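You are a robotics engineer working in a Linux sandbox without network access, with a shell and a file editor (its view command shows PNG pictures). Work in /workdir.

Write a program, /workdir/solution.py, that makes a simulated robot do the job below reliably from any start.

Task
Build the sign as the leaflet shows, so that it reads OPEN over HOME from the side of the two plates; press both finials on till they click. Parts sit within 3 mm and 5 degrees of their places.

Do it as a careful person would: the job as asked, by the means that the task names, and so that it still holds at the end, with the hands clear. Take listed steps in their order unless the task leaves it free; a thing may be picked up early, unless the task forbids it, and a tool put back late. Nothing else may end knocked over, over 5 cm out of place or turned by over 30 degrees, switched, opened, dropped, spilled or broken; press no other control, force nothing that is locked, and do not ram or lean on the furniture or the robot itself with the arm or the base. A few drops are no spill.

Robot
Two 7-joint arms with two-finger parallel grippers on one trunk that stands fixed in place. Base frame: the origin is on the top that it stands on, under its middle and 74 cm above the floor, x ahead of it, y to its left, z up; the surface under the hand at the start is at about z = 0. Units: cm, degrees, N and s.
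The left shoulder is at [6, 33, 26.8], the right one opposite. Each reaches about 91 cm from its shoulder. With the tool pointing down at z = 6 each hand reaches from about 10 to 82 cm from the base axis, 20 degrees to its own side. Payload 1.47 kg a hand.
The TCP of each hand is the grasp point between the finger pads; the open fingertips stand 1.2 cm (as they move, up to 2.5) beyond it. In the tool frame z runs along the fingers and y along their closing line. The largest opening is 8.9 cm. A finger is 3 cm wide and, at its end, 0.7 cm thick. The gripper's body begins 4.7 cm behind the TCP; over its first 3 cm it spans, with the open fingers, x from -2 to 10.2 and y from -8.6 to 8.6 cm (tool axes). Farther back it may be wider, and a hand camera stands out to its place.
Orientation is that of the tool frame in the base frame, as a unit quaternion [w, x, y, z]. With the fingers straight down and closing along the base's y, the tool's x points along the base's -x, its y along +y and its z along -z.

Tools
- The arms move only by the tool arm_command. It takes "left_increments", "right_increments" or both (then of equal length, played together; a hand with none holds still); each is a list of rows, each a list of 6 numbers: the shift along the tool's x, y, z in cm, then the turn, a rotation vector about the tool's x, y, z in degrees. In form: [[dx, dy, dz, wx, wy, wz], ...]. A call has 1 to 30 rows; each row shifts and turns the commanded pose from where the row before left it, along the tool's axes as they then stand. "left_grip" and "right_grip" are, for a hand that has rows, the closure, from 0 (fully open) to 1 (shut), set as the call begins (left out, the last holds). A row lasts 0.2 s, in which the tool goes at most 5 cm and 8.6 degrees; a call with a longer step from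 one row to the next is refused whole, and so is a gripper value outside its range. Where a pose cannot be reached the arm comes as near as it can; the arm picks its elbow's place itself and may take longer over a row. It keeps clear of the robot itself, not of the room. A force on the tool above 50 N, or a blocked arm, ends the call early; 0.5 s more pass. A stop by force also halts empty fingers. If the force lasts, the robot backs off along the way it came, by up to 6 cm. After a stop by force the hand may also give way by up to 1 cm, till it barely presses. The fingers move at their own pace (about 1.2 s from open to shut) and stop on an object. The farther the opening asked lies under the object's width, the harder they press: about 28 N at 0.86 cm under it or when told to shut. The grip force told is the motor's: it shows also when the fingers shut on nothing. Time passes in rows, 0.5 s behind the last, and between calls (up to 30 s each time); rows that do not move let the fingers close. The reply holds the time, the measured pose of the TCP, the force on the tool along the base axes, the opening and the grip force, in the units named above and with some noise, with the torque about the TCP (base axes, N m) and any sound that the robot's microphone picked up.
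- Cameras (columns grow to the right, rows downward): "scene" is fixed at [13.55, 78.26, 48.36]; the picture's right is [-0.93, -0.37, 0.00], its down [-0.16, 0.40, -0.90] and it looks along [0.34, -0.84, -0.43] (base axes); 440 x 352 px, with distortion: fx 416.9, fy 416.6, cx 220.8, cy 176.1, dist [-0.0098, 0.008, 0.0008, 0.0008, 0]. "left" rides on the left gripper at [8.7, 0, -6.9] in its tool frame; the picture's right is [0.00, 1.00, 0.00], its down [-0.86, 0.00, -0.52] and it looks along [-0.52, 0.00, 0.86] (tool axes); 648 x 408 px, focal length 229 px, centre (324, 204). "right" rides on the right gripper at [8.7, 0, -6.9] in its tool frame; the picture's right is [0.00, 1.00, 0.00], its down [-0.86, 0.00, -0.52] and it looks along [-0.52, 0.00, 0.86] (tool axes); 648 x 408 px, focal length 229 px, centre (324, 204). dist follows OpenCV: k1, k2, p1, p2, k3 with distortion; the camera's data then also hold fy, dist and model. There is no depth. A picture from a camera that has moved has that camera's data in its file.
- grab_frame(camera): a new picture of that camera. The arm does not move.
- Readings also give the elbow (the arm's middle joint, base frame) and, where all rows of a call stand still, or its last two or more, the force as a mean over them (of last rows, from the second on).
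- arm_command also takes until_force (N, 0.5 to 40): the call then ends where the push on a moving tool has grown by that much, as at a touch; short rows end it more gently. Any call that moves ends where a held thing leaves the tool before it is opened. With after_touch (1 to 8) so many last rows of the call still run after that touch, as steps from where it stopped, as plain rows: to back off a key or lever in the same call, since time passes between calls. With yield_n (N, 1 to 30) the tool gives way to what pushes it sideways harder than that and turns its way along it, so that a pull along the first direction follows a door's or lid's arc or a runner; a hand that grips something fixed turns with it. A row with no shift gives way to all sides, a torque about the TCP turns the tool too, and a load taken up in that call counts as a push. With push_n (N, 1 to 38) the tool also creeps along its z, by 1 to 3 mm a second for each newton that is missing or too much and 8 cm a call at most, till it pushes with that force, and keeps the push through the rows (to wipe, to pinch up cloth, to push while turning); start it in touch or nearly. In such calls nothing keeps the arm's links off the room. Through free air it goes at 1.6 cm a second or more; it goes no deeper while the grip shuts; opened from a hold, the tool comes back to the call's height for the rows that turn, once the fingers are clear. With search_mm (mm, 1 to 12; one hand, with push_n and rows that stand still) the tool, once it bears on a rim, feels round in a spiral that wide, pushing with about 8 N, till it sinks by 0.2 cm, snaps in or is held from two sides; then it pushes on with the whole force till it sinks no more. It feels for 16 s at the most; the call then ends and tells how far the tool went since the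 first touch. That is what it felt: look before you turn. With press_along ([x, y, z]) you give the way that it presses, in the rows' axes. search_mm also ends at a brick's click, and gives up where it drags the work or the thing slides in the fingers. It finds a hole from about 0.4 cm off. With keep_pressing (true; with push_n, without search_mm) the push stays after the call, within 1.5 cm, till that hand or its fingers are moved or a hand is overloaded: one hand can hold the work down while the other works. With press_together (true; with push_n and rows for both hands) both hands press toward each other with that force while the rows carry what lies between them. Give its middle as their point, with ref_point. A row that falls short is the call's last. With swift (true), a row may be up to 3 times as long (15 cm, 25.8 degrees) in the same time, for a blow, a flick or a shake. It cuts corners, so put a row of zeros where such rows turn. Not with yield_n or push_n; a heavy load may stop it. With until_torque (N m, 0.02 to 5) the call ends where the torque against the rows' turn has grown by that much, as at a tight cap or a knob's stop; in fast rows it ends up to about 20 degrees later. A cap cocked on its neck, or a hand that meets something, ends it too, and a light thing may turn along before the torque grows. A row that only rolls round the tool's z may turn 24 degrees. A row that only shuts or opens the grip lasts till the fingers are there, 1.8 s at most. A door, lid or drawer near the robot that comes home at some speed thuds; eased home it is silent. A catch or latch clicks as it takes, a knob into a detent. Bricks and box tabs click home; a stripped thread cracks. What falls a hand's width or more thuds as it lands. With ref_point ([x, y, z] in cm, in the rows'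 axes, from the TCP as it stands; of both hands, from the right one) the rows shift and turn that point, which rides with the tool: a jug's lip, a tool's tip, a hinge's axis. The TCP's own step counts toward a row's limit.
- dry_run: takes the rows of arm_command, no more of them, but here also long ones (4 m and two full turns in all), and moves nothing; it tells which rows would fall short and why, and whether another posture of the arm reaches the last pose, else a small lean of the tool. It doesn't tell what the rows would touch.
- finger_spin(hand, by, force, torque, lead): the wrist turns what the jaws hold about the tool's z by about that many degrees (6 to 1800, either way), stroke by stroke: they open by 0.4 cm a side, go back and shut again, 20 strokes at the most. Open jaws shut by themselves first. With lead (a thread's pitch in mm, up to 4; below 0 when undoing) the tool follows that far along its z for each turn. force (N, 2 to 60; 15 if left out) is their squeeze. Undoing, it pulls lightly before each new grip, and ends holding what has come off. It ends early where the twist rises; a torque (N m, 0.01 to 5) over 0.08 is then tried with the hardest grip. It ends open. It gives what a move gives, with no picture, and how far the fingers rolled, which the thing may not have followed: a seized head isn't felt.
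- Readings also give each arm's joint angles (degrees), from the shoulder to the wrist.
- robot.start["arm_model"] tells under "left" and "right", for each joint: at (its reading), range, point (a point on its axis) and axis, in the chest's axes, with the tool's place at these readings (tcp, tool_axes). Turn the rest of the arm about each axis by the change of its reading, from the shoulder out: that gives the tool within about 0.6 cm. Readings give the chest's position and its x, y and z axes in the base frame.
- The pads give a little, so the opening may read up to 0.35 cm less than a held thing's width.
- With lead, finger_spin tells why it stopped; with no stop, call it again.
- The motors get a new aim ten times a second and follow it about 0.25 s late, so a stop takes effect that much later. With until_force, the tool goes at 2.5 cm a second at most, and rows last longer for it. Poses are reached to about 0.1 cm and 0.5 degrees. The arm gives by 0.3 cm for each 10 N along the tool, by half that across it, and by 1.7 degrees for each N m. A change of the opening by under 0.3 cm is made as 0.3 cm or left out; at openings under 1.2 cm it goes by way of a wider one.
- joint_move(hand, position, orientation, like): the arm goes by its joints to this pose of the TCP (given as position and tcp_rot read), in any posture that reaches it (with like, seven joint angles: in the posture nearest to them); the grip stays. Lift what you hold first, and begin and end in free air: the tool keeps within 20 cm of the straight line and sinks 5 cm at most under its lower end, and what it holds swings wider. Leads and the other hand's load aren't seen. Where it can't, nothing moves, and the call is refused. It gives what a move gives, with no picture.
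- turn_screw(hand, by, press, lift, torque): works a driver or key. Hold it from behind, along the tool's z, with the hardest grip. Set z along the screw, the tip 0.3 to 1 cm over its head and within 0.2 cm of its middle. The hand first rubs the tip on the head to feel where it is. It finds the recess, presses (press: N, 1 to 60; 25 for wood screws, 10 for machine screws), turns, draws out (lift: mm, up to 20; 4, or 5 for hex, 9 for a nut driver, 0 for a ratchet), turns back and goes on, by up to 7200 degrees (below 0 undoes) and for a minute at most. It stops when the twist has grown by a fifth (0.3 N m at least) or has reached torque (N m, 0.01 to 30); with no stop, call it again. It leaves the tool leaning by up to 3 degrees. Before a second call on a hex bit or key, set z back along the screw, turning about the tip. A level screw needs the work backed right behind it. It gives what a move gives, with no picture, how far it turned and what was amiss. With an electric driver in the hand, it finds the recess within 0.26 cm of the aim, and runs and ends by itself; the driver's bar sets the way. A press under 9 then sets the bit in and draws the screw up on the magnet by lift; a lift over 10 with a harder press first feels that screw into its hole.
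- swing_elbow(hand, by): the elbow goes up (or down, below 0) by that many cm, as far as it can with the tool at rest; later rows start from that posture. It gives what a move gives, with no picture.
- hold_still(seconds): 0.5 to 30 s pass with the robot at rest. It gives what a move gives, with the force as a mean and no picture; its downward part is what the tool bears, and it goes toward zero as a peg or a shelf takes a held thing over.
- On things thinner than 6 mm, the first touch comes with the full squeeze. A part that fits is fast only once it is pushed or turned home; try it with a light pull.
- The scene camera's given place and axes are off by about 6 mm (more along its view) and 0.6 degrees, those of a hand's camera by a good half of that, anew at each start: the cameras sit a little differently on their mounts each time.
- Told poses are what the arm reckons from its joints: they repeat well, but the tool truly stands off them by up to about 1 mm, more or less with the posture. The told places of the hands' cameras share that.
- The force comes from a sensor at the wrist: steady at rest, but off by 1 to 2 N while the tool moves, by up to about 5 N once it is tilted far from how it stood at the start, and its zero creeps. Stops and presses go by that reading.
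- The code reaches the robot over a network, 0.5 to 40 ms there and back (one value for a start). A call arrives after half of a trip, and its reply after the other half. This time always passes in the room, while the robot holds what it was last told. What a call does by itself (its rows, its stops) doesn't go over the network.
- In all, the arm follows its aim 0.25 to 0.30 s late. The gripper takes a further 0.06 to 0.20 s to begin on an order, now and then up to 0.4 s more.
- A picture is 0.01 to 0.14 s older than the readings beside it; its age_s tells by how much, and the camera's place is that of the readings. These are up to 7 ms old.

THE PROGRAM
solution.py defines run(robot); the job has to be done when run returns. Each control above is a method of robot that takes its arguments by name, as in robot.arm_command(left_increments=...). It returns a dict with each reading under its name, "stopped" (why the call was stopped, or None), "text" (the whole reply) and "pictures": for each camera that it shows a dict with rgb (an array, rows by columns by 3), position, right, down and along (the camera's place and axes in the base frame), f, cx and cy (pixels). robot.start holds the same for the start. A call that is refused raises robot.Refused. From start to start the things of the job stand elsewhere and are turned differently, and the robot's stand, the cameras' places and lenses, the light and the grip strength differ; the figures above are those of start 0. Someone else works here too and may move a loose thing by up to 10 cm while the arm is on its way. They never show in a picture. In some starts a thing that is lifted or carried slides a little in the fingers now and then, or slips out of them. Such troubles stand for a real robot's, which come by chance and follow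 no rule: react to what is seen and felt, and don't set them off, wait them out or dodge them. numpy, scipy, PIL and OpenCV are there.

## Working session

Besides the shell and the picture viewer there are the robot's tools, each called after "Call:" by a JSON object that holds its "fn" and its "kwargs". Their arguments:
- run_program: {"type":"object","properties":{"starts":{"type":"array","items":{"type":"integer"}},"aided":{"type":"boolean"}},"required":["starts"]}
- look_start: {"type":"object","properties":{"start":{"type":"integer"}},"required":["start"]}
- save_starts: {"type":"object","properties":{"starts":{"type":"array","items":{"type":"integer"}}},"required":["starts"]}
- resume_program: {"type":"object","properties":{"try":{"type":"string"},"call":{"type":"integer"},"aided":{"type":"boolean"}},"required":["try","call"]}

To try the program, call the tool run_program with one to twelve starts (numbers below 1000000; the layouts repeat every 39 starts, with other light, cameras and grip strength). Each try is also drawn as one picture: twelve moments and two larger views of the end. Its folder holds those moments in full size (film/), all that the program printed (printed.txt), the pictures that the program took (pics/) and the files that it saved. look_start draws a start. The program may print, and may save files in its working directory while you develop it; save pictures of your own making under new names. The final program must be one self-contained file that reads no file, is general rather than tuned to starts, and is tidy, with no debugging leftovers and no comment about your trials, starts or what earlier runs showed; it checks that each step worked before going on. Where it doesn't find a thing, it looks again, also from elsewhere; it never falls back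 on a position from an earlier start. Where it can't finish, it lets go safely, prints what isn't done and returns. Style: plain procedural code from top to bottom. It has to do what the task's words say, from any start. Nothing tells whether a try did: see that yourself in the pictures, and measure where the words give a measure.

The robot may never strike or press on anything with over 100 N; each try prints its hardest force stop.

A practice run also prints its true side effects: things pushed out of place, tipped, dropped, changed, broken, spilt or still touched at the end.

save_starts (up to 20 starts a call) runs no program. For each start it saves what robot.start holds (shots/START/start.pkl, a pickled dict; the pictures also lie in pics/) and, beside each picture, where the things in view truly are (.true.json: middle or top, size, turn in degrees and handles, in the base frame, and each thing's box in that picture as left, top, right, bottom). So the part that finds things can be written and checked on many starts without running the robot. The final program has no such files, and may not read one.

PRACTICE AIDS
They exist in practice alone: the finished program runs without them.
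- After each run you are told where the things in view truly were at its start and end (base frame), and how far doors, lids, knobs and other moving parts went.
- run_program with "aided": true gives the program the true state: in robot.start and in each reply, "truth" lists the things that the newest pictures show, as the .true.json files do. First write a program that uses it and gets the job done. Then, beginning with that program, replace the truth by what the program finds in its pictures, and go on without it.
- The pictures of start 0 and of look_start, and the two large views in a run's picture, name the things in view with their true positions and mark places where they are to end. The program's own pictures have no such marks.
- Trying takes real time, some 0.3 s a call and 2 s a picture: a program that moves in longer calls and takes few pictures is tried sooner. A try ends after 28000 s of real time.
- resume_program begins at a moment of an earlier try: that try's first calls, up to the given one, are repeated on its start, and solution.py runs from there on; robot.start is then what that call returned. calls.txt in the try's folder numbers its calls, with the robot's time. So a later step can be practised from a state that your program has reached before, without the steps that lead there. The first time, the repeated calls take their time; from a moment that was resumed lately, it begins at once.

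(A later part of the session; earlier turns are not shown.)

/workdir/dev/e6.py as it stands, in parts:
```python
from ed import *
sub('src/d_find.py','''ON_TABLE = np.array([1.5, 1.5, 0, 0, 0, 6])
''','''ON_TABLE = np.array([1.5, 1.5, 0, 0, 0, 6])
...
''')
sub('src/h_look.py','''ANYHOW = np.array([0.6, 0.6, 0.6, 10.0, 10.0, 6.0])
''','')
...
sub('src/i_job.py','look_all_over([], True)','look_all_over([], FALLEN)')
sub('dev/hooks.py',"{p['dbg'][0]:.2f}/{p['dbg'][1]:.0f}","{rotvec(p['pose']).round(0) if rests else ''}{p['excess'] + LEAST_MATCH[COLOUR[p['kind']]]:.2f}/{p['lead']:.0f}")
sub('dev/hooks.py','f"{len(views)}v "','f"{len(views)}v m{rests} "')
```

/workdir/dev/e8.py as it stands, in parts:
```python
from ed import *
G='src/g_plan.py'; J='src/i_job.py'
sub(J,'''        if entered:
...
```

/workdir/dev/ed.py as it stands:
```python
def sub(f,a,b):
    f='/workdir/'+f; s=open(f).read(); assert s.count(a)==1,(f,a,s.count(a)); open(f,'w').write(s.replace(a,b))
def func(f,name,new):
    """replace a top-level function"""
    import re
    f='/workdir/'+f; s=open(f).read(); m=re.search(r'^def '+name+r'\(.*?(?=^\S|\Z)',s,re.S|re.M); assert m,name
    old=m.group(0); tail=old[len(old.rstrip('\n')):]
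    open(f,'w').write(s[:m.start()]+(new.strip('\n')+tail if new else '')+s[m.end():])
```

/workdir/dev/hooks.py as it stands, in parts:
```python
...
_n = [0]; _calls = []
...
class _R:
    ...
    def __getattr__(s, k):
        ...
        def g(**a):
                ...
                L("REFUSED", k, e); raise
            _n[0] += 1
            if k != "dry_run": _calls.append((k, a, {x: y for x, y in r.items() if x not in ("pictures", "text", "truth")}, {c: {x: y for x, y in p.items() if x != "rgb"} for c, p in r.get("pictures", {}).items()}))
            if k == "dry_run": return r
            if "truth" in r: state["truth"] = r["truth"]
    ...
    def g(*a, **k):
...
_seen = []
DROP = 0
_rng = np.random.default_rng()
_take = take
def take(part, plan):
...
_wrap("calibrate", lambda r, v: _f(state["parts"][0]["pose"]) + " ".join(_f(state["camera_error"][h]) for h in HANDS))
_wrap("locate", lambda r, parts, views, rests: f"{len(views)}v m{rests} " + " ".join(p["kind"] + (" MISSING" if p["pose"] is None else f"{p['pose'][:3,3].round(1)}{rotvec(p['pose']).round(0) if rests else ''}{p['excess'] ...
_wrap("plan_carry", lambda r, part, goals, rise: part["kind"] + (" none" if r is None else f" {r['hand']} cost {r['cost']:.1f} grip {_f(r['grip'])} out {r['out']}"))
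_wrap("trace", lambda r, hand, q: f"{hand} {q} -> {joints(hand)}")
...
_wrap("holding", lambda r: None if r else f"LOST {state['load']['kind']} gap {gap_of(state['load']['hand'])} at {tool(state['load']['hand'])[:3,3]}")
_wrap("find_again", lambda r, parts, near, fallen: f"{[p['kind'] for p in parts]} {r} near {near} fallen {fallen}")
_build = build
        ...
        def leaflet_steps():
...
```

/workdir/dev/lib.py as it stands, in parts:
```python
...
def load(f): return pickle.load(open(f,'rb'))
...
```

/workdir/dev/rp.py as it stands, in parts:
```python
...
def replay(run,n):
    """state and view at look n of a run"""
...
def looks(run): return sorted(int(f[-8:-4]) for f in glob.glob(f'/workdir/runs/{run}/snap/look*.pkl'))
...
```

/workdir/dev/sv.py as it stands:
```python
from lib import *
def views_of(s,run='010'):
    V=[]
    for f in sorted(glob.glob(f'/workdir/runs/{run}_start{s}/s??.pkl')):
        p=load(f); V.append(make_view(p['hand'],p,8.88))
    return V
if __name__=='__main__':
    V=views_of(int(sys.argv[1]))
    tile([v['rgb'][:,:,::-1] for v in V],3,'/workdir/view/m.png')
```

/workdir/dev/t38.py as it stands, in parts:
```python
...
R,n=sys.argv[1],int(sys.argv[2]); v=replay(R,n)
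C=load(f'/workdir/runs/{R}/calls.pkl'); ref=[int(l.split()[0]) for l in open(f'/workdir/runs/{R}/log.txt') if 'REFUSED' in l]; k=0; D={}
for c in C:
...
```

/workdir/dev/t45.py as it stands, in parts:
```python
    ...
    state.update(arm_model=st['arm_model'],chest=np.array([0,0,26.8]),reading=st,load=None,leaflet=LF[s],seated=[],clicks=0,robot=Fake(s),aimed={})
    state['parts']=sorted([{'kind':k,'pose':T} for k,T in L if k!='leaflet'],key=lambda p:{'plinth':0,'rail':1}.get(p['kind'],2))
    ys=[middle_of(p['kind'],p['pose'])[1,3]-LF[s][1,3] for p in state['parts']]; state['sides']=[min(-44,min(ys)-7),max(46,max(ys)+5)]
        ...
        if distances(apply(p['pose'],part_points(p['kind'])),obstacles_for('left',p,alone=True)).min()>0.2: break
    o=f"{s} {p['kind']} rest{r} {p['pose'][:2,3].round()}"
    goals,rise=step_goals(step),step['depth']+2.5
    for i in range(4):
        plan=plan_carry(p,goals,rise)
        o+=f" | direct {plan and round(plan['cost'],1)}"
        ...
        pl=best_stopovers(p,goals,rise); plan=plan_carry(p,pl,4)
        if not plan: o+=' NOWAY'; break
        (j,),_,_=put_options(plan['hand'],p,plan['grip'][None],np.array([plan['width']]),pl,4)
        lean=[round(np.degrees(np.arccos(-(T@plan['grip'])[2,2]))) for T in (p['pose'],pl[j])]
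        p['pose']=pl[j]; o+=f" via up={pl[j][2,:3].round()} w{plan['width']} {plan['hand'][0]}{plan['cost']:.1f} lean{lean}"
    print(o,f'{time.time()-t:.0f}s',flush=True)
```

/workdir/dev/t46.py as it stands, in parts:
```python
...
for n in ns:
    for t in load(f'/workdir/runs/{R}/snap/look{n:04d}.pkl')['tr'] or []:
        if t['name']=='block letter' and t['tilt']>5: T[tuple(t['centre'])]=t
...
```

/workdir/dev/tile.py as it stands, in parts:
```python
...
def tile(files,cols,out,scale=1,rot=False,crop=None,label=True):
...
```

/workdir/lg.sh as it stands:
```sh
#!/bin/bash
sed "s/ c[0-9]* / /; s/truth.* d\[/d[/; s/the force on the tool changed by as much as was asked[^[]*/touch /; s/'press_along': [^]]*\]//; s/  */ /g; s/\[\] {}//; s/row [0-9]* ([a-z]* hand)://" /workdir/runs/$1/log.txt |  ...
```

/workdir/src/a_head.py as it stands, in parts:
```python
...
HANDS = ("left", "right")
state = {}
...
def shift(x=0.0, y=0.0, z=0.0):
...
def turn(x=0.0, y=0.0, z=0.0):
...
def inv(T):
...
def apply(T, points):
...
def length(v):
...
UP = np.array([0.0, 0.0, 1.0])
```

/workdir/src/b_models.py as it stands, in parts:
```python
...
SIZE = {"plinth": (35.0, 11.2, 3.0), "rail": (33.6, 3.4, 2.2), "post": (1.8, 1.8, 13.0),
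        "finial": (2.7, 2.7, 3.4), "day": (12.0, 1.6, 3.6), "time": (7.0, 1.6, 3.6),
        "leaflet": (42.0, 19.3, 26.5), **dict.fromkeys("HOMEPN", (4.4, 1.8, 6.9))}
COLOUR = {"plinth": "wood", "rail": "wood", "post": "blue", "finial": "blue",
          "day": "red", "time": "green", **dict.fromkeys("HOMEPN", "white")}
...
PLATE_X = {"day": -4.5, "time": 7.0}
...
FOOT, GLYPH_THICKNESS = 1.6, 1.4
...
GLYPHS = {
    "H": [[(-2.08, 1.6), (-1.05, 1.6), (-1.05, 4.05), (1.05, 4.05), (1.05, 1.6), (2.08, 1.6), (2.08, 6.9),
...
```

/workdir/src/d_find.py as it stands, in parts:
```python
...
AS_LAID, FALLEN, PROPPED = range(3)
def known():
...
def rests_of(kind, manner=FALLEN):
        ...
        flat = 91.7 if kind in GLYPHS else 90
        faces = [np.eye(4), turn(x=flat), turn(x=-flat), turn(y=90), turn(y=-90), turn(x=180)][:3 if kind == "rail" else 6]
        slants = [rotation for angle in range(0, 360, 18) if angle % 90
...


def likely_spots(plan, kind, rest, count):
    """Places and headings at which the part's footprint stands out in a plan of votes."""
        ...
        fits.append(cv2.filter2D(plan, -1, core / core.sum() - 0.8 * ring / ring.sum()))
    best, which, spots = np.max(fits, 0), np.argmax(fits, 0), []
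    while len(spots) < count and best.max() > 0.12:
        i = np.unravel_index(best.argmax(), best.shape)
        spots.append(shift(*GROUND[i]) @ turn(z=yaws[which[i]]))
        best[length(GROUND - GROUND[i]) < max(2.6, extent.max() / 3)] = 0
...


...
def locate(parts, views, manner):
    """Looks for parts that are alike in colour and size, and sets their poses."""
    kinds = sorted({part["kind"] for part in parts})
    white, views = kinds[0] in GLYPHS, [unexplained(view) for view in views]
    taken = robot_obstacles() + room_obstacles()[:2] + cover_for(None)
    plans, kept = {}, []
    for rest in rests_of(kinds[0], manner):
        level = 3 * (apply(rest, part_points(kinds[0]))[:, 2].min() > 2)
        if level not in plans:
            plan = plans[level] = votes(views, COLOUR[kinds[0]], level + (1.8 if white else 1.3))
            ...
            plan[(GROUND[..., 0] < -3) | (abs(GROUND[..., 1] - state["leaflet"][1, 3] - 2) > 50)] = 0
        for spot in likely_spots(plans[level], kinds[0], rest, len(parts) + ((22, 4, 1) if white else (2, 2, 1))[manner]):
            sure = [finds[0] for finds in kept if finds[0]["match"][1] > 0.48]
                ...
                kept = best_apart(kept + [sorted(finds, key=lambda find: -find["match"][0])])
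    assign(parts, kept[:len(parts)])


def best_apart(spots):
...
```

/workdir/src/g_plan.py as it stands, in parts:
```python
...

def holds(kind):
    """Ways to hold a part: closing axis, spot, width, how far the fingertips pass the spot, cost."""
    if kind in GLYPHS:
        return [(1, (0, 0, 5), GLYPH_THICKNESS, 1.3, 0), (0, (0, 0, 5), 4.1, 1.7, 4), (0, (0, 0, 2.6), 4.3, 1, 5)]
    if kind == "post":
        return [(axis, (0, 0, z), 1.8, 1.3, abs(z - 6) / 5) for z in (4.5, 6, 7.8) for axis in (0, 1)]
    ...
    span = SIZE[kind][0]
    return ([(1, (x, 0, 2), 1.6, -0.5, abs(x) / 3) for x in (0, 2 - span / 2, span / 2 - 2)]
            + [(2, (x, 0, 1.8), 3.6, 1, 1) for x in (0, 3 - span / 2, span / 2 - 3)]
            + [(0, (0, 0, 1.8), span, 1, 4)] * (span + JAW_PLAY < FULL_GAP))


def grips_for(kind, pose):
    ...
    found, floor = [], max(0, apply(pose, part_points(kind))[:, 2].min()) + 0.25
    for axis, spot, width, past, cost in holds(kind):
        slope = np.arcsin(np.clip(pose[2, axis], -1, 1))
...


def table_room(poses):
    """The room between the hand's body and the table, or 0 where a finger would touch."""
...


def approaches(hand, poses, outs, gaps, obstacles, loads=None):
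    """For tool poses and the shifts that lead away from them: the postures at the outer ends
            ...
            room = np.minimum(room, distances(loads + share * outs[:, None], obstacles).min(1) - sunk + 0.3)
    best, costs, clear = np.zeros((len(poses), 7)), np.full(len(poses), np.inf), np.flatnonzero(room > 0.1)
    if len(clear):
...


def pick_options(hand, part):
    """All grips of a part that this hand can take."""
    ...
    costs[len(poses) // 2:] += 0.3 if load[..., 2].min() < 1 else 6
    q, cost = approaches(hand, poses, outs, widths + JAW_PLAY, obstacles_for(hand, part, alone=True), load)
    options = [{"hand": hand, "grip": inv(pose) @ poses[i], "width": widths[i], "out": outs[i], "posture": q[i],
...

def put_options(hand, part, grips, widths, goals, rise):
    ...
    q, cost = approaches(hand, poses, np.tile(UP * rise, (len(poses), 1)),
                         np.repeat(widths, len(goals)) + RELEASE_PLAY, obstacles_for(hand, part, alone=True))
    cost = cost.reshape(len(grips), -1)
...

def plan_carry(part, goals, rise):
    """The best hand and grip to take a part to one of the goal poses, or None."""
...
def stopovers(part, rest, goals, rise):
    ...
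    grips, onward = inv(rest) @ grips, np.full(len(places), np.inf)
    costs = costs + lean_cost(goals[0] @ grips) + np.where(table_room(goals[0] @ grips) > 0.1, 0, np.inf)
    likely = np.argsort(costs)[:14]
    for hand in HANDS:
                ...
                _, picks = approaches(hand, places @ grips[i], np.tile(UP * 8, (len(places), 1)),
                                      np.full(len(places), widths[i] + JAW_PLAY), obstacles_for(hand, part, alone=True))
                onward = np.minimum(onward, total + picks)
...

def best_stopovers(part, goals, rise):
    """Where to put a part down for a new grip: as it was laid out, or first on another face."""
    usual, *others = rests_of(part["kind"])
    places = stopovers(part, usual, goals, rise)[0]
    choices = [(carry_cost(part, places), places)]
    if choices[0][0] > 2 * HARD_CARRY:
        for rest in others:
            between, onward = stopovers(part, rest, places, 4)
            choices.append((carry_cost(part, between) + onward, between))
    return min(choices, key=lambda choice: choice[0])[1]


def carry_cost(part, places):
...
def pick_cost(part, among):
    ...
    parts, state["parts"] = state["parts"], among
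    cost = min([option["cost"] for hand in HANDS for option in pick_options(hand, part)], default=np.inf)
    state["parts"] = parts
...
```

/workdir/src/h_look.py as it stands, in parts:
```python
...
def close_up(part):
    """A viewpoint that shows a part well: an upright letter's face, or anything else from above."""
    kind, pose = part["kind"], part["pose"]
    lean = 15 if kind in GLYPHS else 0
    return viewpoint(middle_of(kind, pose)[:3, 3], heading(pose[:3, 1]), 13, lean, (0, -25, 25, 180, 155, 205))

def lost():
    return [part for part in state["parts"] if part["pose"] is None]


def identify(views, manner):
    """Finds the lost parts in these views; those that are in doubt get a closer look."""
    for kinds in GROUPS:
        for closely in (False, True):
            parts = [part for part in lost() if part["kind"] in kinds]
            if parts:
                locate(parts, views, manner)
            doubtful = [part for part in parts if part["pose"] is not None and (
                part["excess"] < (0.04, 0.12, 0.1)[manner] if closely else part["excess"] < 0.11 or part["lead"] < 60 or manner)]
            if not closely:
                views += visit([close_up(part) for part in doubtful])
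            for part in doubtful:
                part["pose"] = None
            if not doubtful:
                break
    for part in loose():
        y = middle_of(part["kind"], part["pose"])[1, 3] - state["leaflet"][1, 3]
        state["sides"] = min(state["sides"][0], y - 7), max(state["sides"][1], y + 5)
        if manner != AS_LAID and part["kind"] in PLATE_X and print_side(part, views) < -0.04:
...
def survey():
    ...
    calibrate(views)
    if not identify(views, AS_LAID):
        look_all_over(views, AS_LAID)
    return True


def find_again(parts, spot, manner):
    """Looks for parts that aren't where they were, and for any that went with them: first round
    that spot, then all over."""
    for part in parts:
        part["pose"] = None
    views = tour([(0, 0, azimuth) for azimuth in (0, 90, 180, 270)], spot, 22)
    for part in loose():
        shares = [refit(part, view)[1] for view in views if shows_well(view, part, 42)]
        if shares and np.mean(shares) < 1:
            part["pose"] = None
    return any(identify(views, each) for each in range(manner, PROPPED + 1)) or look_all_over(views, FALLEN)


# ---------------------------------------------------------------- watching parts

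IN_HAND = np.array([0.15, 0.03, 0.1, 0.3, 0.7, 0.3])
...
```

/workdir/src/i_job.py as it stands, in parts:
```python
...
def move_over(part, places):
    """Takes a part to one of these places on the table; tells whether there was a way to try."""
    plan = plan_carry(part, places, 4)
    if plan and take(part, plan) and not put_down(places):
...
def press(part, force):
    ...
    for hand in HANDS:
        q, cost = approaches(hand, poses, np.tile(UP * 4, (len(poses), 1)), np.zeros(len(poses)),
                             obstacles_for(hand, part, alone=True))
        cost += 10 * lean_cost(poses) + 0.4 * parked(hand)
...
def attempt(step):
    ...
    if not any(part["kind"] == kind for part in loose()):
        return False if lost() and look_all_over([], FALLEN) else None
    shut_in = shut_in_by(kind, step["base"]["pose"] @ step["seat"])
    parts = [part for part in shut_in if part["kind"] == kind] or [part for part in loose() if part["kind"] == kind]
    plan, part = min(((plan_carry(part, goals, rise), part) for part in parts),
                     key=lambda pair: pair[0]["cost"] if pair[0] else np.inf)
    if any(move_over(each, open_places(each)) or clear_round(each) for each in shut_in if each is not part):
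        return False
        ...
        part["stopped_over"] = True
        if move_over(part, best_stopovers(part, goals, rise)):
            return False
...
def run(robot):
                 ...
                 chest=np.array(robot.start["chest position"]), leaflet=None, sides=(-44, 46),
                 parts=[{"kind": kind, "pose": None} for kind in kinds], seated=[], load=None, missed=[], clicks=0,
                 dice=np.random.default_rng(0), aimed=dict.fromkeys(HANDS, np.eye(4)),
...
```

View /workdir/view/p.png

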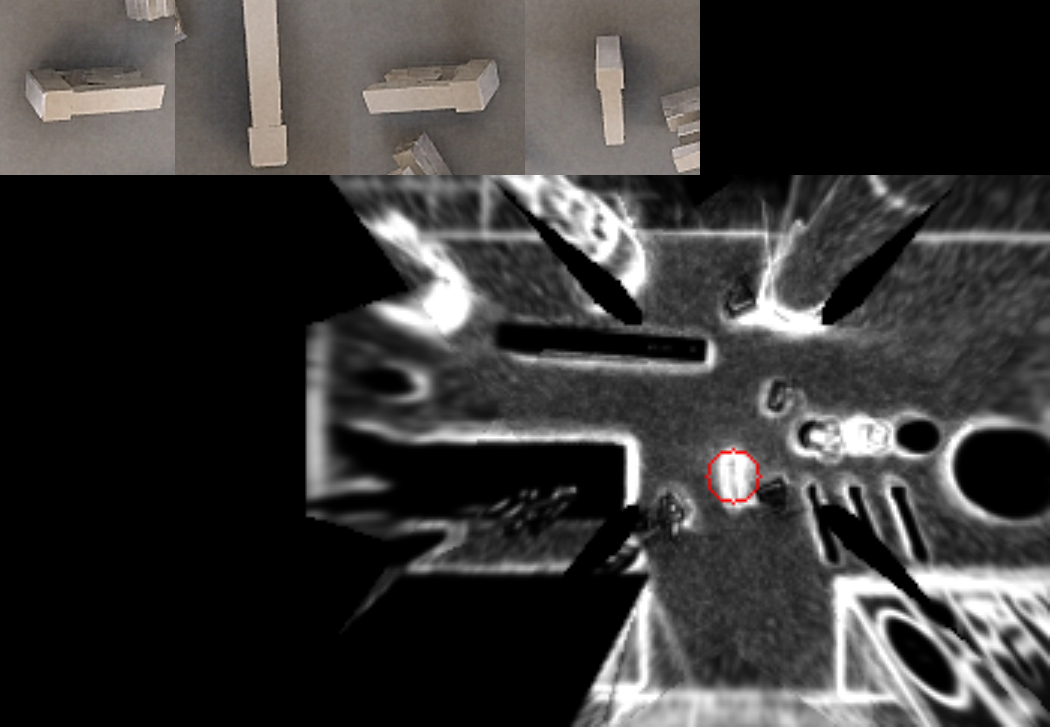

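```bash
cd /workdir/dev && cat > e9.py <<'EOF'
from ed import *
D='src/d_find.py'; G='src/g_plan.py'; H='src/h_look.py'; J='src/i_job.py'
sub(D,'turn(x=180)][:3 if kind == "rail" else 6]','turn(x=180)][:1 if kind == "rail" else 6]')
sub(D,'''    plans, kept = {}, []
''','''    plans, kept = {}, []
    nearness = np.max([0.4 + 0.6 * np.exp(-(length(GROUND - spot[:2]) / 18) ** 2) if spot is not None else np.ones(GROUND.shape[:2])
                       for part in parts for spot in part["traces"] or [None]], 0)
''')
sub(D,"for spot in likely_spots(plans[level], kinds[0], rest, len(parts) + ((22, 4, 1) if white else (2, 2, 1))[manner]):",
      "count = len(parts) + ((22, 4, 1) if white else (2, 2, 1))[manner]\n        for spot in likely_spots(plans[level], kinds[0], rest, count, nearness):")
sub(D,"def likely_spots(plan, kind, rest, count):","def likely_spots(plan, kind, rest, count, preference=1.0):")
sub(D,'''    best, which, spots = np.max(fits, 0), np.argmax(fits, 0), []
    while len(spots) < count and best.max() > 0.12:
''','''    best, which, spots = np.max(fits, 0), np.argmax(fits, 0), []
    best *= (best > 0.12) * preference
    while len(spots) < count and best.max() > 0:
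''')
func(H,'identify','''
def identify(views, manner):
    """Finds the lost parts in these views; those that are in doubt get a closer look."""
    for kinds in GROUPS:
        parts = [part for part in lost() if part["kind"] in kinds]
        doubtful = [part for part in locate(parts, views, manner) if part["excess"] < 0.11 or part["lead"] < 60 or manner]
        views += visit([close_up(part) for part in doubtful])
        for part in doubtful:
            lose(part, middle_of(part["kind"], part["pose"])[:3, 3])
        for part in locate([part for part in parts if doubtful and part["pose"] is None], views, manner):
            if part["excess"] < (0.04, 0.12, 0.2)[0 if part["kind"] == "finial" else manner]:
                part["pose"] = None
            elif manner and part["kind"] in PLATE_X and print_side(part, views) < 0:
                part["pose"] = part["pose"] @ shift(z=SIZE[part["kind"]][2]) @ turn(x=180)
    for part in loose():
        y = middle_of(part["kind"], part["pose"])[1, 3] - state["leaflet"][1, 3]
        state["sides"] = min(state["sides"][0], y - 7), max(state["sides"][1], y + 5)
''')
sub(H,'''def lost():
    return [part for part in state["parts"] if part["pose"] is None]
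''','''def lost(among=None):
    return [part for part in among or state["parts"] if part["pose"] is None]


def lose(part, spot):
    """Notes that a part has to be looked for, first near this spot."""
    part.update(pose=None, traces=part["traces"][-2:] + [spot], stopped_over=False)
''')
func(H,'look_all_over','''
def look_all_over(parts, views, manners):
    """Tours the table, from other sides each time, till these parts are found; tells whether they are."""
    for turn_by, nearer in ((100, 8), (-100, 3)):
        stations = [(x - nearer, y, azimuth + turn_by) for x, y, azimuth in STATIONS]
        views += tour(stations, state["parts"][0]["pose"][:3, 3], 26)
        if found(parts, views, manners):
            return True
    return False


def found(parts, views, manners):
    for manner in manners:
        if lost(parts):
            identify(views, manner)
    return not lost(parts)
''')
sub(H,'''    if not identify(views, AS_LAID):
        look_all_over(views, AS_LAID)
''','''    if not found(state["parts"], views, [AS_LAID]):
        look_all_over(state["parts"], views, [AS_LAID])
''')
func(H,'find_again','''
def find_again(parts, spot, manner):
    """Looks for parts that aren't where they were, and for any that went with them: first round
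    that spot, then all over."""
    for part in parts:
        lose(part, spot if part["pose"] is None else part["pose"][:3, 3])
    views = tour([(0, 0, azimuth) for azimuth in (0, 90, 180, 270)], spot, 22)
    for part in loose():
        shares = [refit(part, view)[1] for view in views if shows_well(view, part, 42)]
        if shares and np.mean(shares) < 1:
            lose(part, part["pose"][:3, 3])
            parts = parts + [part]
    manners = range(manner, PROPPED + 1)
    return found(parts, views, manners) or look_all_over(parts, views, manners)
''')
sub(D,'''    """Looks for parts that are alike in colour and size, and sets their poses."""
''','''    """Looks for parts that are alike in colour and size; sets the poses of those it finds, and gives them."""
    if not parts:
        return []
''')
sub(D,"    assign(parts, kept[:len(parts)])\n","    assign(parts, kept[:len(parts)])\n    return [part for part in parts if part[\"pose\"] is not None]\n")
sub(J,'return False if lost() and look_all_over([], FALLEN) else None','return False if look_all_over([part for part in lost() if part["kind"] == kind], [], (FALLEN, PROPPED)) else None')
sub(J,'parts=[{"kind": kind, "pose": None} for kind in kinds]','parts=[{"kind": kind, "pose": None, "traces": []} for kind in kinds]')
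# clearance
func(G,'table_room','''
def table_room(poses, width, slack=0.0):
    """The room between the hand's body and the table, or 0 where the fingers would come too low."""
    points, margins = hand_points(round(width, 1))
    heights = placed(poses, points)[..., 2] + slack
    return np.where(heights.min(1) > 0.15, heights[:, margins > 0.4].min(1) - 1, 0)
''')
s=open('/workdir/'+G).read(); i=s.index('def approaches('); j=s.index('    best, costs, clear =')
s=s[:i]+'''def approaches(hand, poses, outs, widths, play, obstacles, loads=None):
    """For tool poses and the shifts that lead away from them: the postures at the outer ends and their
    costs. The fingers stand wider than widths by play; loads holds the points of what is carried.
    Once a part is in the hand, a little less room will do."""
    shifts, slack = np.tile(np.eye(4), (len(poses), 1, 1)), 0.3 if state["load"] else 0.0
    room = np.zeros(len(poses))
    for width in np.unique(widths):
        room[widths == width] = table_room(poses[widths == width], width, slack)
    sunk = 0 if loads is None else np.minimum(distances(loads, obstacles).min(1), 0)
    for share in (0, 0.1, 0.3, 0.6, 1):
        shifts[:, :3, 3] = share * outs
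        for width in np.unique(widths[room > 0.1]):
            chosen = (widths == width) & (room > 0.1)
            room[chosen] = np.minimum(room[chosen], hand_room((shifts @ poses)[chosen], width + play, obstacles) + slack / 2)
        if loads is not None:
            room = np.minimum(room, distances(loads + share * outs[:, None], obstacles).min(1) - sunk + 0.3)
'''+s[j:]
open('/workdir/'+G,'w').write(s)
sub(G,"widths + JAW_PLAY, obstacles_for(hand, part, alone=True), load)","widths, JAW_PLAY, obstacles_for(hand, part, alone=True), load)")
sub(G,"np.repeat(widths, len(goals)) + RELEASE_PLAY,","np.repeat(widths, len(goals)), RELEASE_PLAY,")
sub(G,"np.full(len(places), widths[i] + JAW_PLAY), obs","np.full(len(places), widths[i]), JAW_PLAY, obs")
sub(G,"np.where(table_room(goals[0] @ grips) > 0.1, 0, np.inf)","[unfit(goals[0] @ grip, width) for grip, width in zip(grips, widths)]")
sub(G,"    costs = costs + lean_cost(goals[0] @ grips) + [unfit","    costs = costs + [unfit")
sub(J,"np.zeros(len(poses)),\n","np.zeros(len(poses)), 0,\n")
sub(G,"def plan_carry(",'''def unfit(pose, width):
    """A first cost of letting go of a part with the tool at this pose."""
    return lean_cost(pose) if table_room(pose[None], width)[0] > 0.1 else np.inf


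def plan_carry(''')
func(G,'plan_carry','''
def plan_carry(part, options, goals, rise):
    """The best of the options to grip a part for taking it to one of the goal poses, or None."""
    best = None
    for hand in HANDS if len(goals) else ():
        plans = [{**option, "cost": option["cost"] + unfit(goals[0] @ option["grip"], option["width"]) + 0.4 * parked(hand)}
                 for option in options if option["hand"] == hand]
        plans = sorted((plan for plan in plans if np.isfinite(plan["cost"])), key=cost_of)
        for i in range(0, len(plans), 8):
            batch = plans[i:i + 8]
            if batch[0]["cost"] + 0.5 > cost_of(best):
                break
            _, _, costs = put_options(hand, part, np.array([plan["grip"] for plan in batch]),
                                      np.array([plan["width"] for plan in batch]), goals, rise)
            best = min([best] + [{**plan, "cost": plan["cost"] + cost} for plan, cost in zip(batch, costs)], key=cost_of)
    return best


def cost_of(plan):
    return plan["cost"] if plan else np.inf
''')
func(G,'pick_options','''
def pick_options(part):
    """All grips of a part that a hand can take."""
    kind, pose = part["kind"], part["pose"]
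    poses, widths, costs = (np.concatenate([column] * 2) for column in grips_for(kind, pose))
    outs, options = np.tile(UP * 8, (len(poses), 1)), []
    outs[len(poses) // 2:] = -poses[len(poses) // 2:, :3, 2] * 8 + UP
    points = apply(pose, part_points(kind))
    costs[len(poses) // 2:] += 0.3 if points[:, 2].min() < 1 else 6
    for hand in HANDS if len(poses) else ():
        q, cost = approaches(hand, poses, outs, widths, JAW_PLAY, obstacles_for(hand, part, alone=True),
                             np.tile(points, (len(poses), 1, 1)))
        options += [{"hand": hand, "grip": inv(pose) @ poses[i], "width": widths[i], "out": outs[i], "posture": q[i],
                     "cost": costs[i] + cost[i]} for i in np.flatnonzero(np.isfinite(cost))]
    return options
''')
func(G,'best_stopovers','''
def best_stopovers(part, goals, rise):
    """Where to put a part down for a new grip: as it was laid out, or first on another face."""
    (usual, *others), options = rests_of(part["kind"]), pick_options(part)
    places = stopovers(part, usual, goals, rise)[0]
    choices = [(cost_of(plan_carry(part, options, places, 4)), places)]
    if options and choices[0][0] > 2 * HARD_CARRY:
        for rest in others:
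            between, onward = stopovers(part, rest, places, 4)
            choices.append((cost_of(plan_carry(part, options, between, 4)) + onward, between))
    return min(choices, key=lambda choice: choice[0])[1]
''')
func(G,'carry_cost','')
sub(G,'cost = min([option["cost"] for hand in HANDS for option in pick_options(hand, part)], default=np.inf)','cost = min(map(cost_of, pick_options(part)), default=np.inf)')
sub(J,"plan = plan_carry(part, places, 4)","plan = plan_carry(part, pick_options(part), places, 4)")
sub(J,'''    plan, part = min(((plan_carry(part, goals, rise), part) for part in parts),
                     key=lambda pair: pair[0]["cost"] if pair[0] else np.inf)
''','''    plan, part = min(((plan_carry(part, pick_options(part), goals, rise), part) for part in parts),
                     key=lambda pair: cost_of(pair[0]))
''')
sub('dev/hooks.py','lambda r, part, goals, rise: part["kind"] + (" none"','lambda r, part, *a: part["kind"] + (" none"')
sub('dev/hooks.py','lambda r, parts, views, rests: f"{len','lambda r, parts, views, rests: None if not parts else f"{len')
EOF
python3 e9.py && sed -i 's/plan_carry(p,/plan_carry(p,pick_options(p),/g; s/np.arccos(-(T@plan\[.grip.\])\[2,2\])/np.arccos(-.99999*(T@plan["grip"])[2,2])/' t45.py && cat > t47.py <<'EOF'
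# replay all finds after drops of some runs
from rp import *
import re
for R in sys.argv[1:]:
    log=open(f'/workdir/runs/{R}/log.txt').read().split('\n')
    for i,l in enumerate(log):
        if 'DROPPED' not in l: continue
        n0=int(l.split()[0]); kind=l.split()[-1]
        loc=[int(x.split()[0]) for x in log[i:] if ' locate ' in x][:2]
        spot=np.array([float(x) for x in re.search(r'at \[(.*?)\]',next(x for x in log[i:] if 'LOST' in x)).group(1).split()])
        o=f'{R} {n0} {kind}'
        for n1 in loc:
            ns=[n for n in looks(R) if n0<n<=n1]; V=[replay(R,n) for n in ns]
            T=[t for n in ns for t in load(f'/workdir/runs/{R}/snap/look{n:04d}.pkl')['tr'] or []]
            replay(R,ns[0]); p=next(p for p in lost() if p['kind']==kind); p['traces']=[spot]; t=time.time()
            r=locate([p],V,FALLEN)
            o+=f' | {len(V)}v '+('none' if not r else f"{p['excess']+LEAST_MATCH[COLOUR[kind]]:.2f}/{p['lead']:.0f} up{p['pose'][2,:3].round()} off {min(length(np.array(x['centre'])-middle_of(kind,p['pose'])[:3,3]) for x in T):.1f}")+f' {time.time()-t:.0f}s'
        print(o,flush=True)
EOF
export OMP_NUM_THREADS=1 OPENBLAS_NUM_THREADS=1; (python3 t47.py 029_start55 > /tmp/a.txt 2>&1 &); python3 t47.py 029_start64; sleep 45; cat /tmp/a.txt
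```

```text
029_start64 62 H | 3v 0.74/316 up[-0. -1. -0.] off 0.3 10s | 4v 0.74/461 up[-0. -1. -0.] off 0.3 10s
029_start64 191 M | 4v 0.67/262 up[ 1.  0. -0.] off 0.2 8s | 4v 0.67/262 up[ 1.  0. -0.] off 0.2 9s
029_start64 529 finial | 4v 0.69/1331 up[-1.  0.  0.] off 0.3 2s | 5v 0.70/285 up[-1.  0.  0.] off 0.3 3s
029_start64 593 O | 4v 0.77/334 up[ 0. -1. -0.] off 0.1 12s | 5v 0.75/464 up[-0.  1. -0.] off 0.1 12s
029_start64 795 day | 4v 0.84/0 up[ 0. -1. -0.] off 0.3 5s | 5v 0.85/0 up[0. 1. 0.] off 0.3 5s
029_start64 941 time | 4v 0.76/0 up[-0. -1.  0.] off 0.2 5s | 5v 0.79/1 up[-0.  1.  0.] off 0.2 5s
029_start55 138 E | 4v 0.58/232 up[ 1. -0.  0.] off 0.2 12s | 5v 0.55/299 up[ 1. -0.  0.] off 0.1 10s
029_start55 166 E | 4v none 8s | 6v 0.41/1235 up[ 1. -0.  0.] off 1.7 9s
029_start55 268 post | 4v 0.77/430 up[-1.  0.  0.] off 0.2 2s | 5v 0.79/533 up[-1.  0.  0.] off 0.2 2s
029_start55 384 rail | 4v none 2s | 5v none 2s
029_start55 564 O | 4v 0.79/355 up[-0. -1. -0.] off 0.1 13s | 6v 0.80/502 up[-0. -1. -0.] off 0.1 10s
029_start55 646 P | 4v 0.74/310 up[-1.  0. -0.] off 0.2 10s | 5v 0.74/312 up[-1.  0. -0.] off 0.2 10s
029_start55 826 day | 4v 0.90/0 up[-0.  0. -1.] off 0.1 4s | 5v 0.90/0 up[ 0. -0. -1.] off 0.1 5s
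029_start55 879 time | 4v 0.77/0 up[ 0.  1. -0.] off 0.2 5s | 5v 0.79/1 up[-0.  1.  0.] off 0.2 5s
```

```bash
cd /workdir/dev && python3 - <<'EOF'
from ed import *
D='src/d_find.py'
sub(D,'''        count = len(parts) + ((22, 4, 1) if white else (2, 2, 1))[manner]
        for spot in likely_spots(plans[level], kinds[0], rest, count, nearness):''','''        count = len(parts) + ((22, 4, 1) if white else (2, 2, 1))[manner]
        for spot in likely_spots(plans[level], kinds[0], turn(x=90) if white and manner else rest, count, nearness):''')
s=open('t47.py').read().replace("        n0=int","        if len(l.split()[-1])>1: continue\n        n0=int"); open('t47.py','w').write(s)
EOF
export OMP_NUM_THREADS=1 OPENBLAS_NUM_THREADS=1; (python3 t47.py 029_start55 > /tmp/a.txt 2>&1 &); python3 t47.py 029_start64; sleep 25; cat /tmp/a.txt; ../lg.sh 029_start55 140 | awk '$1>=152 && $1<=182' | grep -v "see_\|above"
```

```text
029_start64 62 H | 3v 0.74/316 up[-0. -1. -0.] off 0.3 8s | 4v 0.74/461 up[-0. -1. -0.] off 0.3 12s
029_start64 191 M | 4v 0.67/262 up[ 1.  0. -0.] off 0.2 10s | 4v 0.67/262 up[ 1.  0. -0.] off 0.2 9s
029_start64 593 O | 4v 0.77/334 up[ 0. -1. -0.] off 0.1 11s | 5v 0.75/464 up[-0.  1. -0.] off 0.1 9s
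029_start55 138 E | 4v 0.58/233 up[ 1. -0.  0.] off 0.2 10s | 5v 0.55/299 up[ 1. -0.  0.] off 0.1 10s
029_start55 166 E | 4v 0.43/1066 up[ 1.  0. -0.] off 0.1 8s | 6v 0.41/1235 up[ 1. -0.  0.] off 1.7 10s
029_start55 564 O | 4v 0.79/355 up[-0. -1. -0.] off 0.1 10s | 6v 0.80/502 up[-0. -1. -0.] off 0.1 8s
029_start55 646 P | 4v 0.74/312 up[-1.  0. -0.] off 0.2 10s | 5v 0.74/312 up[-1.  0. -0.] off 0.2 10s
153 t348 locate 6v m2 E[ 30.2 -38.5 4. ][ 91. -23. -22.]0.51/12<plate 10.1 tilt 0>
153 t348 print_side 0.375
153 t348 print_side 0.000
153 t348 find_again ['E'] True near [50.28 24.67 14.57] fallen 1
153 t348 give_up_load None
153 t348 plan_carry E none
153 t348 plan_carry E left cost 2.9 grip [-0.42 0. 6.63][173.9 0. 46.6] out [0. 0. 8.]
156 t383 still_there True E 0.81 [23.04 39.27 -0. ] d[-0.14 0.03 -0.05] yaw 122.0 tilt 0
158 t384 still_there True E 0.75 [22.96 39.33 -0. ] d[-0.06 -0.03 -0.05] yaw 122.0 tilt 0
160 t386 still_there True E 0.66 [22.99 39.34 -0. ] d[-0.09 -0.04 -0.05] yaw 122.0 tilt 0
165 t391 arm_command l {'left_grip': 0.7337078651685394} stop: None [23.06, 39.1, 17.51] F [0.6, -0.8, 0.5] gap 2.32 ['heard: thud'] {'heard
166 t393 DROPPED E
166 t393 take E True
166 t393 holding LOST E gap 0.0 at [23.19 39.09 17.62]
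166 t393 holding LOST E gap 0.0 at [23.19 39.09 17.62]
166 t393 holding LOST E gap 0.0 at [23.19 39.09 17.62]
166 t393 holding LOST E gap 0.0 at [23.19 39.09 17.62]
177 t407 locate 4v m1 O[29.5 25.3 0.9][ -26. -115. 112.]0.70/265<etter 0.1 tilt 92> E[24.4 37. 2.2][ 81. -61. 81.]0.60/227<etter 0.1 tilt 91
```

```bash
cd /workdir/dev && python3 - <<'EOF'
from ed import *
sub('src/h_look.py','''    """A viewpoint that shows a part well: an upright letter's face, or anything else from above."""''','''    """A viewpoint that shows a part well: the face of a letter or plate, or anything else from above."""''')
sub('src/h_look.py','lean = 15 if kind in GLYPHS else 0','lean = 15 if kind in GLYPHS or kind in PLATE_X else 0')
sub('dev/hooks.py','''            _n[0] += 1
''','''            _n[0] += 1
            if state["reading"]["clock"] > CAP: raise TimeoutError("cap")
''')
sub('dev/hooks.py','DROP = 0\n','DROP, CAP = 0, 1450\n')
s=open('t20.py').read().replace("{'kind':k,'pose':T}","{'kind':k,'pose':T,'traces':[]}"); open('t20.py','w').write(s)
EOF
export OMP_NUM_THREADS=1 OPENBLAS_NUM_THREADS=1; (timeout 500 python3 t45.py 1 14 "[0,1,2,3,9,10,11,12,13,14]" "[1,2,1,2,3,4]" > /tmp/a.txt 2>&1 &) ; timeout 500 python3 t20.py 21 22 23 24 27 28; cat /tmp/a.txt
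```

```text
21 137 route 28/4 risk [1. 3. 4.] moves 88 193s  [por0 [26. -6.]] [fir3 [37. -5.]] [Or10 [ 32. -14.]]
22 99 route 20/3 risk [2. 3. 3.] moves 85 189s  [por0 [46. -4.]] fir9 Er11
23 111 route 20/6 risk [2. 3. 9.] moves 93 208s  [por1 [13. 14.]] fir9 [El12 [44. 32.]]
24 60 route 12/3 risk [1. 1. 2.] moves 88 204s  
18 P rest3 [32. 18.] | direct 8.9 1s
37 day rest1 [ 15. -17.] | direct None NOWAY 16s
3 H rest4 [17. 18.] | direct None via up=[1. 0. 0.] w1.4 r16.7 lean[0, 0] | direct 5.6 29s
29 O rest2 [33. 40.] | direct None NOWAY 8s
35 M rest2 [26.  9.] | direct 10.9 2s
10 O rest4 [-8. 10.] | direct 4.4 1s
36 M rest3 [18. 45.] | direct None NOWAY 9s
6 O rest1 [ 49. -16.] | direct 7.7 1s
17 E rest3 [27. 21.] | direct None via up=[-1.  0.  0.] w1.4 r0.1 lean[0, 0] | direct None via up=[0. 0. 1.] w1.4 l3.5 lean[45, 45] | direct 0.0 81s
33 P rest2 [44. 28.] | direct 12.0 via up=[ 0. -1. -0.] w4.1 l4.0 lean[0, 0] | direct 10.2 43s
21 day rest1 [ 30. -55.] | direct None NOWAY 8s
26 E rest2 [36. 29.] | direct None NOWAY 6s
32 day rest2 [ 23. -33.] | direct None NOWAY 9s
18 M rest3 [21.  7.] | direct 6.7 1s
```

```bash
cd /workdir/dev && python3 - <<'EOF'
s=open('t45.py').read()
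s=s.replace("        if not plan: o+=' NOWAY'; break\n","""        if not plan:
            op=pick_options(p); g=grips_for(p['kind'],p['pose'])
            gaps=sorted((round(distances(apply(p['pose'],part_points(p['kind'])),part_obstacles(e['kind'],e['pose'])).min(),1),e['kind']) for e in known() if e is not p)[:2]
            o+=f" NOWAY grips {len(g[0])} options {len(op)} places {len(pl)} alone {pick_cost(p,state['parts'][:1]+state['seated']):.1f} near {gaps} room {distances(apply(p['pose'],part_points(p['kind'])),room_obstacles()).min():.1f}"
            pickle.dump({k:v for k,v in state.items() if k!='robot'}|{'p':p,'k':k},open(f'/tmp/nw{s}.pkl','wb')); break
""").replace("    o=f\"{s} {p","    if len(sys.argv)>5 and s not in eval(sys.argv[5]): continue\n    o=f\"{s} {p")
open('t45.py','w').write(s)
EOF
export OMP_NUM_THREADS=1 OPENBLAS_NUM_THREADS=1; python3 t45.py 1 14 "[0,1,2,3,9,10,11,12,13,14]" "[1,2,1,2,3,4]" "[37,29,36,21,26,32]"
```

```text
37 day rest1 [ 15. -17.] | direct None NOWAY grips 54 options 62 places 24 alone 1.8 near [(8.4, 'time'), (12.6, 'plinth')] room 30.0 17s
29 O rest2 [33. 40.] | direct None NOWAY grips 36 options 0 places 24 alone 4.3 near [(2.2, 'M'), (2.8, 'P')] room 6.8 6s
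36 M rest3 [18. 45.] | direct None NOWAY grips 18 options 0 places 24 alone inf near [(30.0, 'E'), (30.0, 'E')] room 1.4 7s
21 day rest1 [ 30. -55.] | direct None NOWAY grips 54 options 47 places 24 alone 1.5 near [(1.3, 'plinth'), (7.8, 'post')] room 30.0 11s
26 E rest2 [36. 29.] | direct None NOWAY grips 36 options 0 places 24 alone 4.0 near [(0.3, 'N'), (8.6, 'P')] room 11.2 7s
32 day rest2 [ 23. -33.] | direct None NOWAY grips 54 options 50 places 24 alone 2.6 near [(8.5, 'plinth'), (13.5, 'post')] room 8.0 16s
```

```bash
cd /workdir/dev && python3 - <<'EOF'
from ed import *
G='src/g_plan.py'
sub(G,"def holds(kind):","def holds(kind, upright):")
sub(G,'''        return [(1, (0, 0, 5), GLYPH_THICKNESS, 1.3, 0), (0, (0, 0, 5), 4.1, 1.7, 4), (0, (0, 0, 2.6), 4.3, 1, 5)]
''','''        return [(1, (0, 0, 5), GLYPH_THICKNESS, 1.3, 0), (0, (0, 0, 5), 4.1, 1.7, 4), (0, (0, 0, 2.6), 4.3, 1, 5),
                (2, (0, 0, 3.45), 6.9, 1, 7)]
''')
sub(G,'''    return ([(1, (x, 0, 2), 1.6, -0.5, abs(x) / 3) for x in (0, 2 - span / 2, span / 2 - 2)]
''','''    if upright:
        return [(1, (x, 0, 2), 1.6, -0.5, abs(x) / 3) for x in (0, 2 - span / 2, span / 2 - 2)]
    return ([(1, (x, 0, z), 1.6, 1, 1) for x in (2.5 - span / 2, span / 2 - 2.5) for z in (1.8, 2.6)]
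''')
sub(G,"in holds(kind):","in holds(kind, pose[2, 2] > 0.9):")
EOF
export OMP_NUM_THREADS=1 OPENBLAS_NUM_THREADS=1; (timeout 400 python3 t45.py 3 8 "[13,14]" "[1,2,1,2,5]" > /tmp/a.txt 2>&1 &) ; python3 t45.py 1 14 "[0,1,2,3,9,10,11,12,13,14]" "[1,2,1,2,3,4]" "[37,29,21,26,32]"; sleep 100; cat /tmp/a.txt
```

```text
37 day rest1 [ 15. -17.] | direct None via up=[-1.  0.  0.] w3.6 r4.6 lean[30, 60] | direct None via up=[0. 0. 1.] w1.6 r4.4 lean[45, 45] | direct 1.6 67s
29 O rest2 [33. 40.] | direct None via up=[ 0. -1. -0.] w6.9 l11.3 lean[2, 2] | direct 10.7 33s
21 day rest1 [ 30. -55.] | direct None via up=[1. 0. 0.] w3.6 r6.4 lean[30, 60] | direct None via up=[0. 0. 1.] w1.6 r4.5 lean[45, 45] | direct 3.3 77s
26 E rest2 [36. 29.] | direct None via up=[ 0. -1. -0.] w6.9 l8.7 lean[2, 2] | direct 10.6 47s
32 day rest2 [ 23. -33.] | direct None via up=[-1.  0.  0.] w3.6 r5.8 lean[30, 60] | direct None via up=[0. 0. 1.] w1.6 l4.5 lean[45, 45] | direct 1.6 76s
31 day rest1 [ 16. -29.] | direct None via up=[-1.  0.  0.] w3.6 r6.5 lean[30, 60] | direct None via up=[0. 0. 1.] w1.6 r4.4 lean[45, 45] | direct 1.6 61s
9 time rest1 [ 18. -30.] | direct None via up=[-1.  0.  0.] w3.6 l18.6 lean[60, 30] | direct None via up=[0. 0. 1.] w1.6 l4.5 lean[45, 45] | direct 1.6 71s
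29 time rest2 [19. -9.] | direct None via up=[1. 0. 0.] w3.6 r5.0 lean[30, 60] | direct None via up=[0. 0. 1.] w1.6 l4.5 lean[45, 45] | direct 1.4 87s
11 time rest1 [ 37. -35.] | direct None via up=[-1.  0.  0.] w3.6 r6.3 lean[30, 60] | direct None via up=[0. 0. 1.] w1.6 l4.3 lean[45, 45] | direct 2.1 95s
1 time rest2 [ 37. -51.] | direct None via up=[1. 0. 0.] w3.6 r5.1 lean[60, 30] | direct None via up=[0. 0. 1.] w1.6 l4.1 lean[45, 45] | direct 1.4 75s
22 day rest2 [  3. -68.] | direct None NOWAY grips 54 options 84 places 0 alone 1.0 near [(30.0, 'E'), (30.0, 'E')] room 30.0 7s
```

```bash
cd /workdir/dev && cat > t48.py <<'EOF'
from tp import *
state.update(load('/tmp/nw22.pkl')); p=state['p']; step=leaflet_steps()[state['k']]
print(state['k'],[(e['kind'],e['pose'][:2,3].round()) for e in loose()], state['parts'][0]['pose'][:3,3],len(open_places(p)))
rest=rests_of('day')[0]; g,w,c=grips_for('day',rest); g=inv(rest)@g; goals=step_goals(step)
c=c+[unfit(goals[0]@x,y) for x,y in zip(g,w)]
for h in HANDS: 
    t=put_options(h,p,g,w,goals,3)[2]; i=np.argsort(c); print(h,c[i][:30].round(1),t[i][:30].round(1))
EOF
python3 t48.py
```

```text
13 [('day', array([  3., -68.])), ('time', array([ 41., -60.]))] [ 29.9 -41.3   0. ] 96
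left [0.3 0.3 0.6 0.6 0.6 0.6 1.5 1.5 1.6 1.6 1.6 1.6 1.8 1.8 1.9 1.9 1.9 1.9 1.9 1.9 2.4 2.4 2.9 2.9 2.9 2.9 2.9 2.9 3.1 3.1] [ inf  inf  inf  inf  inf  inf  inf  inf  inf  inf  inf  inf  inf  inf  inf  inf  inf  inf  inf  inf  inf  inf  inf  inf  inf  inf  inf  inf 22.8 22.8]
right [0.3 0.3 0.6 0.6 0.6 0.6 1.5 1.5 1.6 1.6 1.6 1.6 1.8 1.8 1.9 1.9 1.9 1.9 1.9 1.9 2.4 2.4 2.9 2.9 2.9 2.9 2.9 2.9 3.1 3.1] [inf inf inf inf inf inf inf inf inf inf inf inf inf inf inf inf inf inf inf inf inf inf inf inf 3.6 3.6 inf inf inf inf]
```

```bash
cd /workdir/dev && python3 - <<'EOF'
from ed import *
G='src/g_plan.py'
sub(G,"likely = np.argsort(costs)[:14]","likely = np.argsort(costs)[:max(min(340 // len(goals), np.isfinite(costs).sum()), 1)]")
EOF
cd .. && ./mk.sh && echo 'DROP = {"white": 0.07, "red": 0.12, "green": 0.12, "blue": 0.05, "wood": 0.05}' >> solution.py
```

```text
(no output)
```

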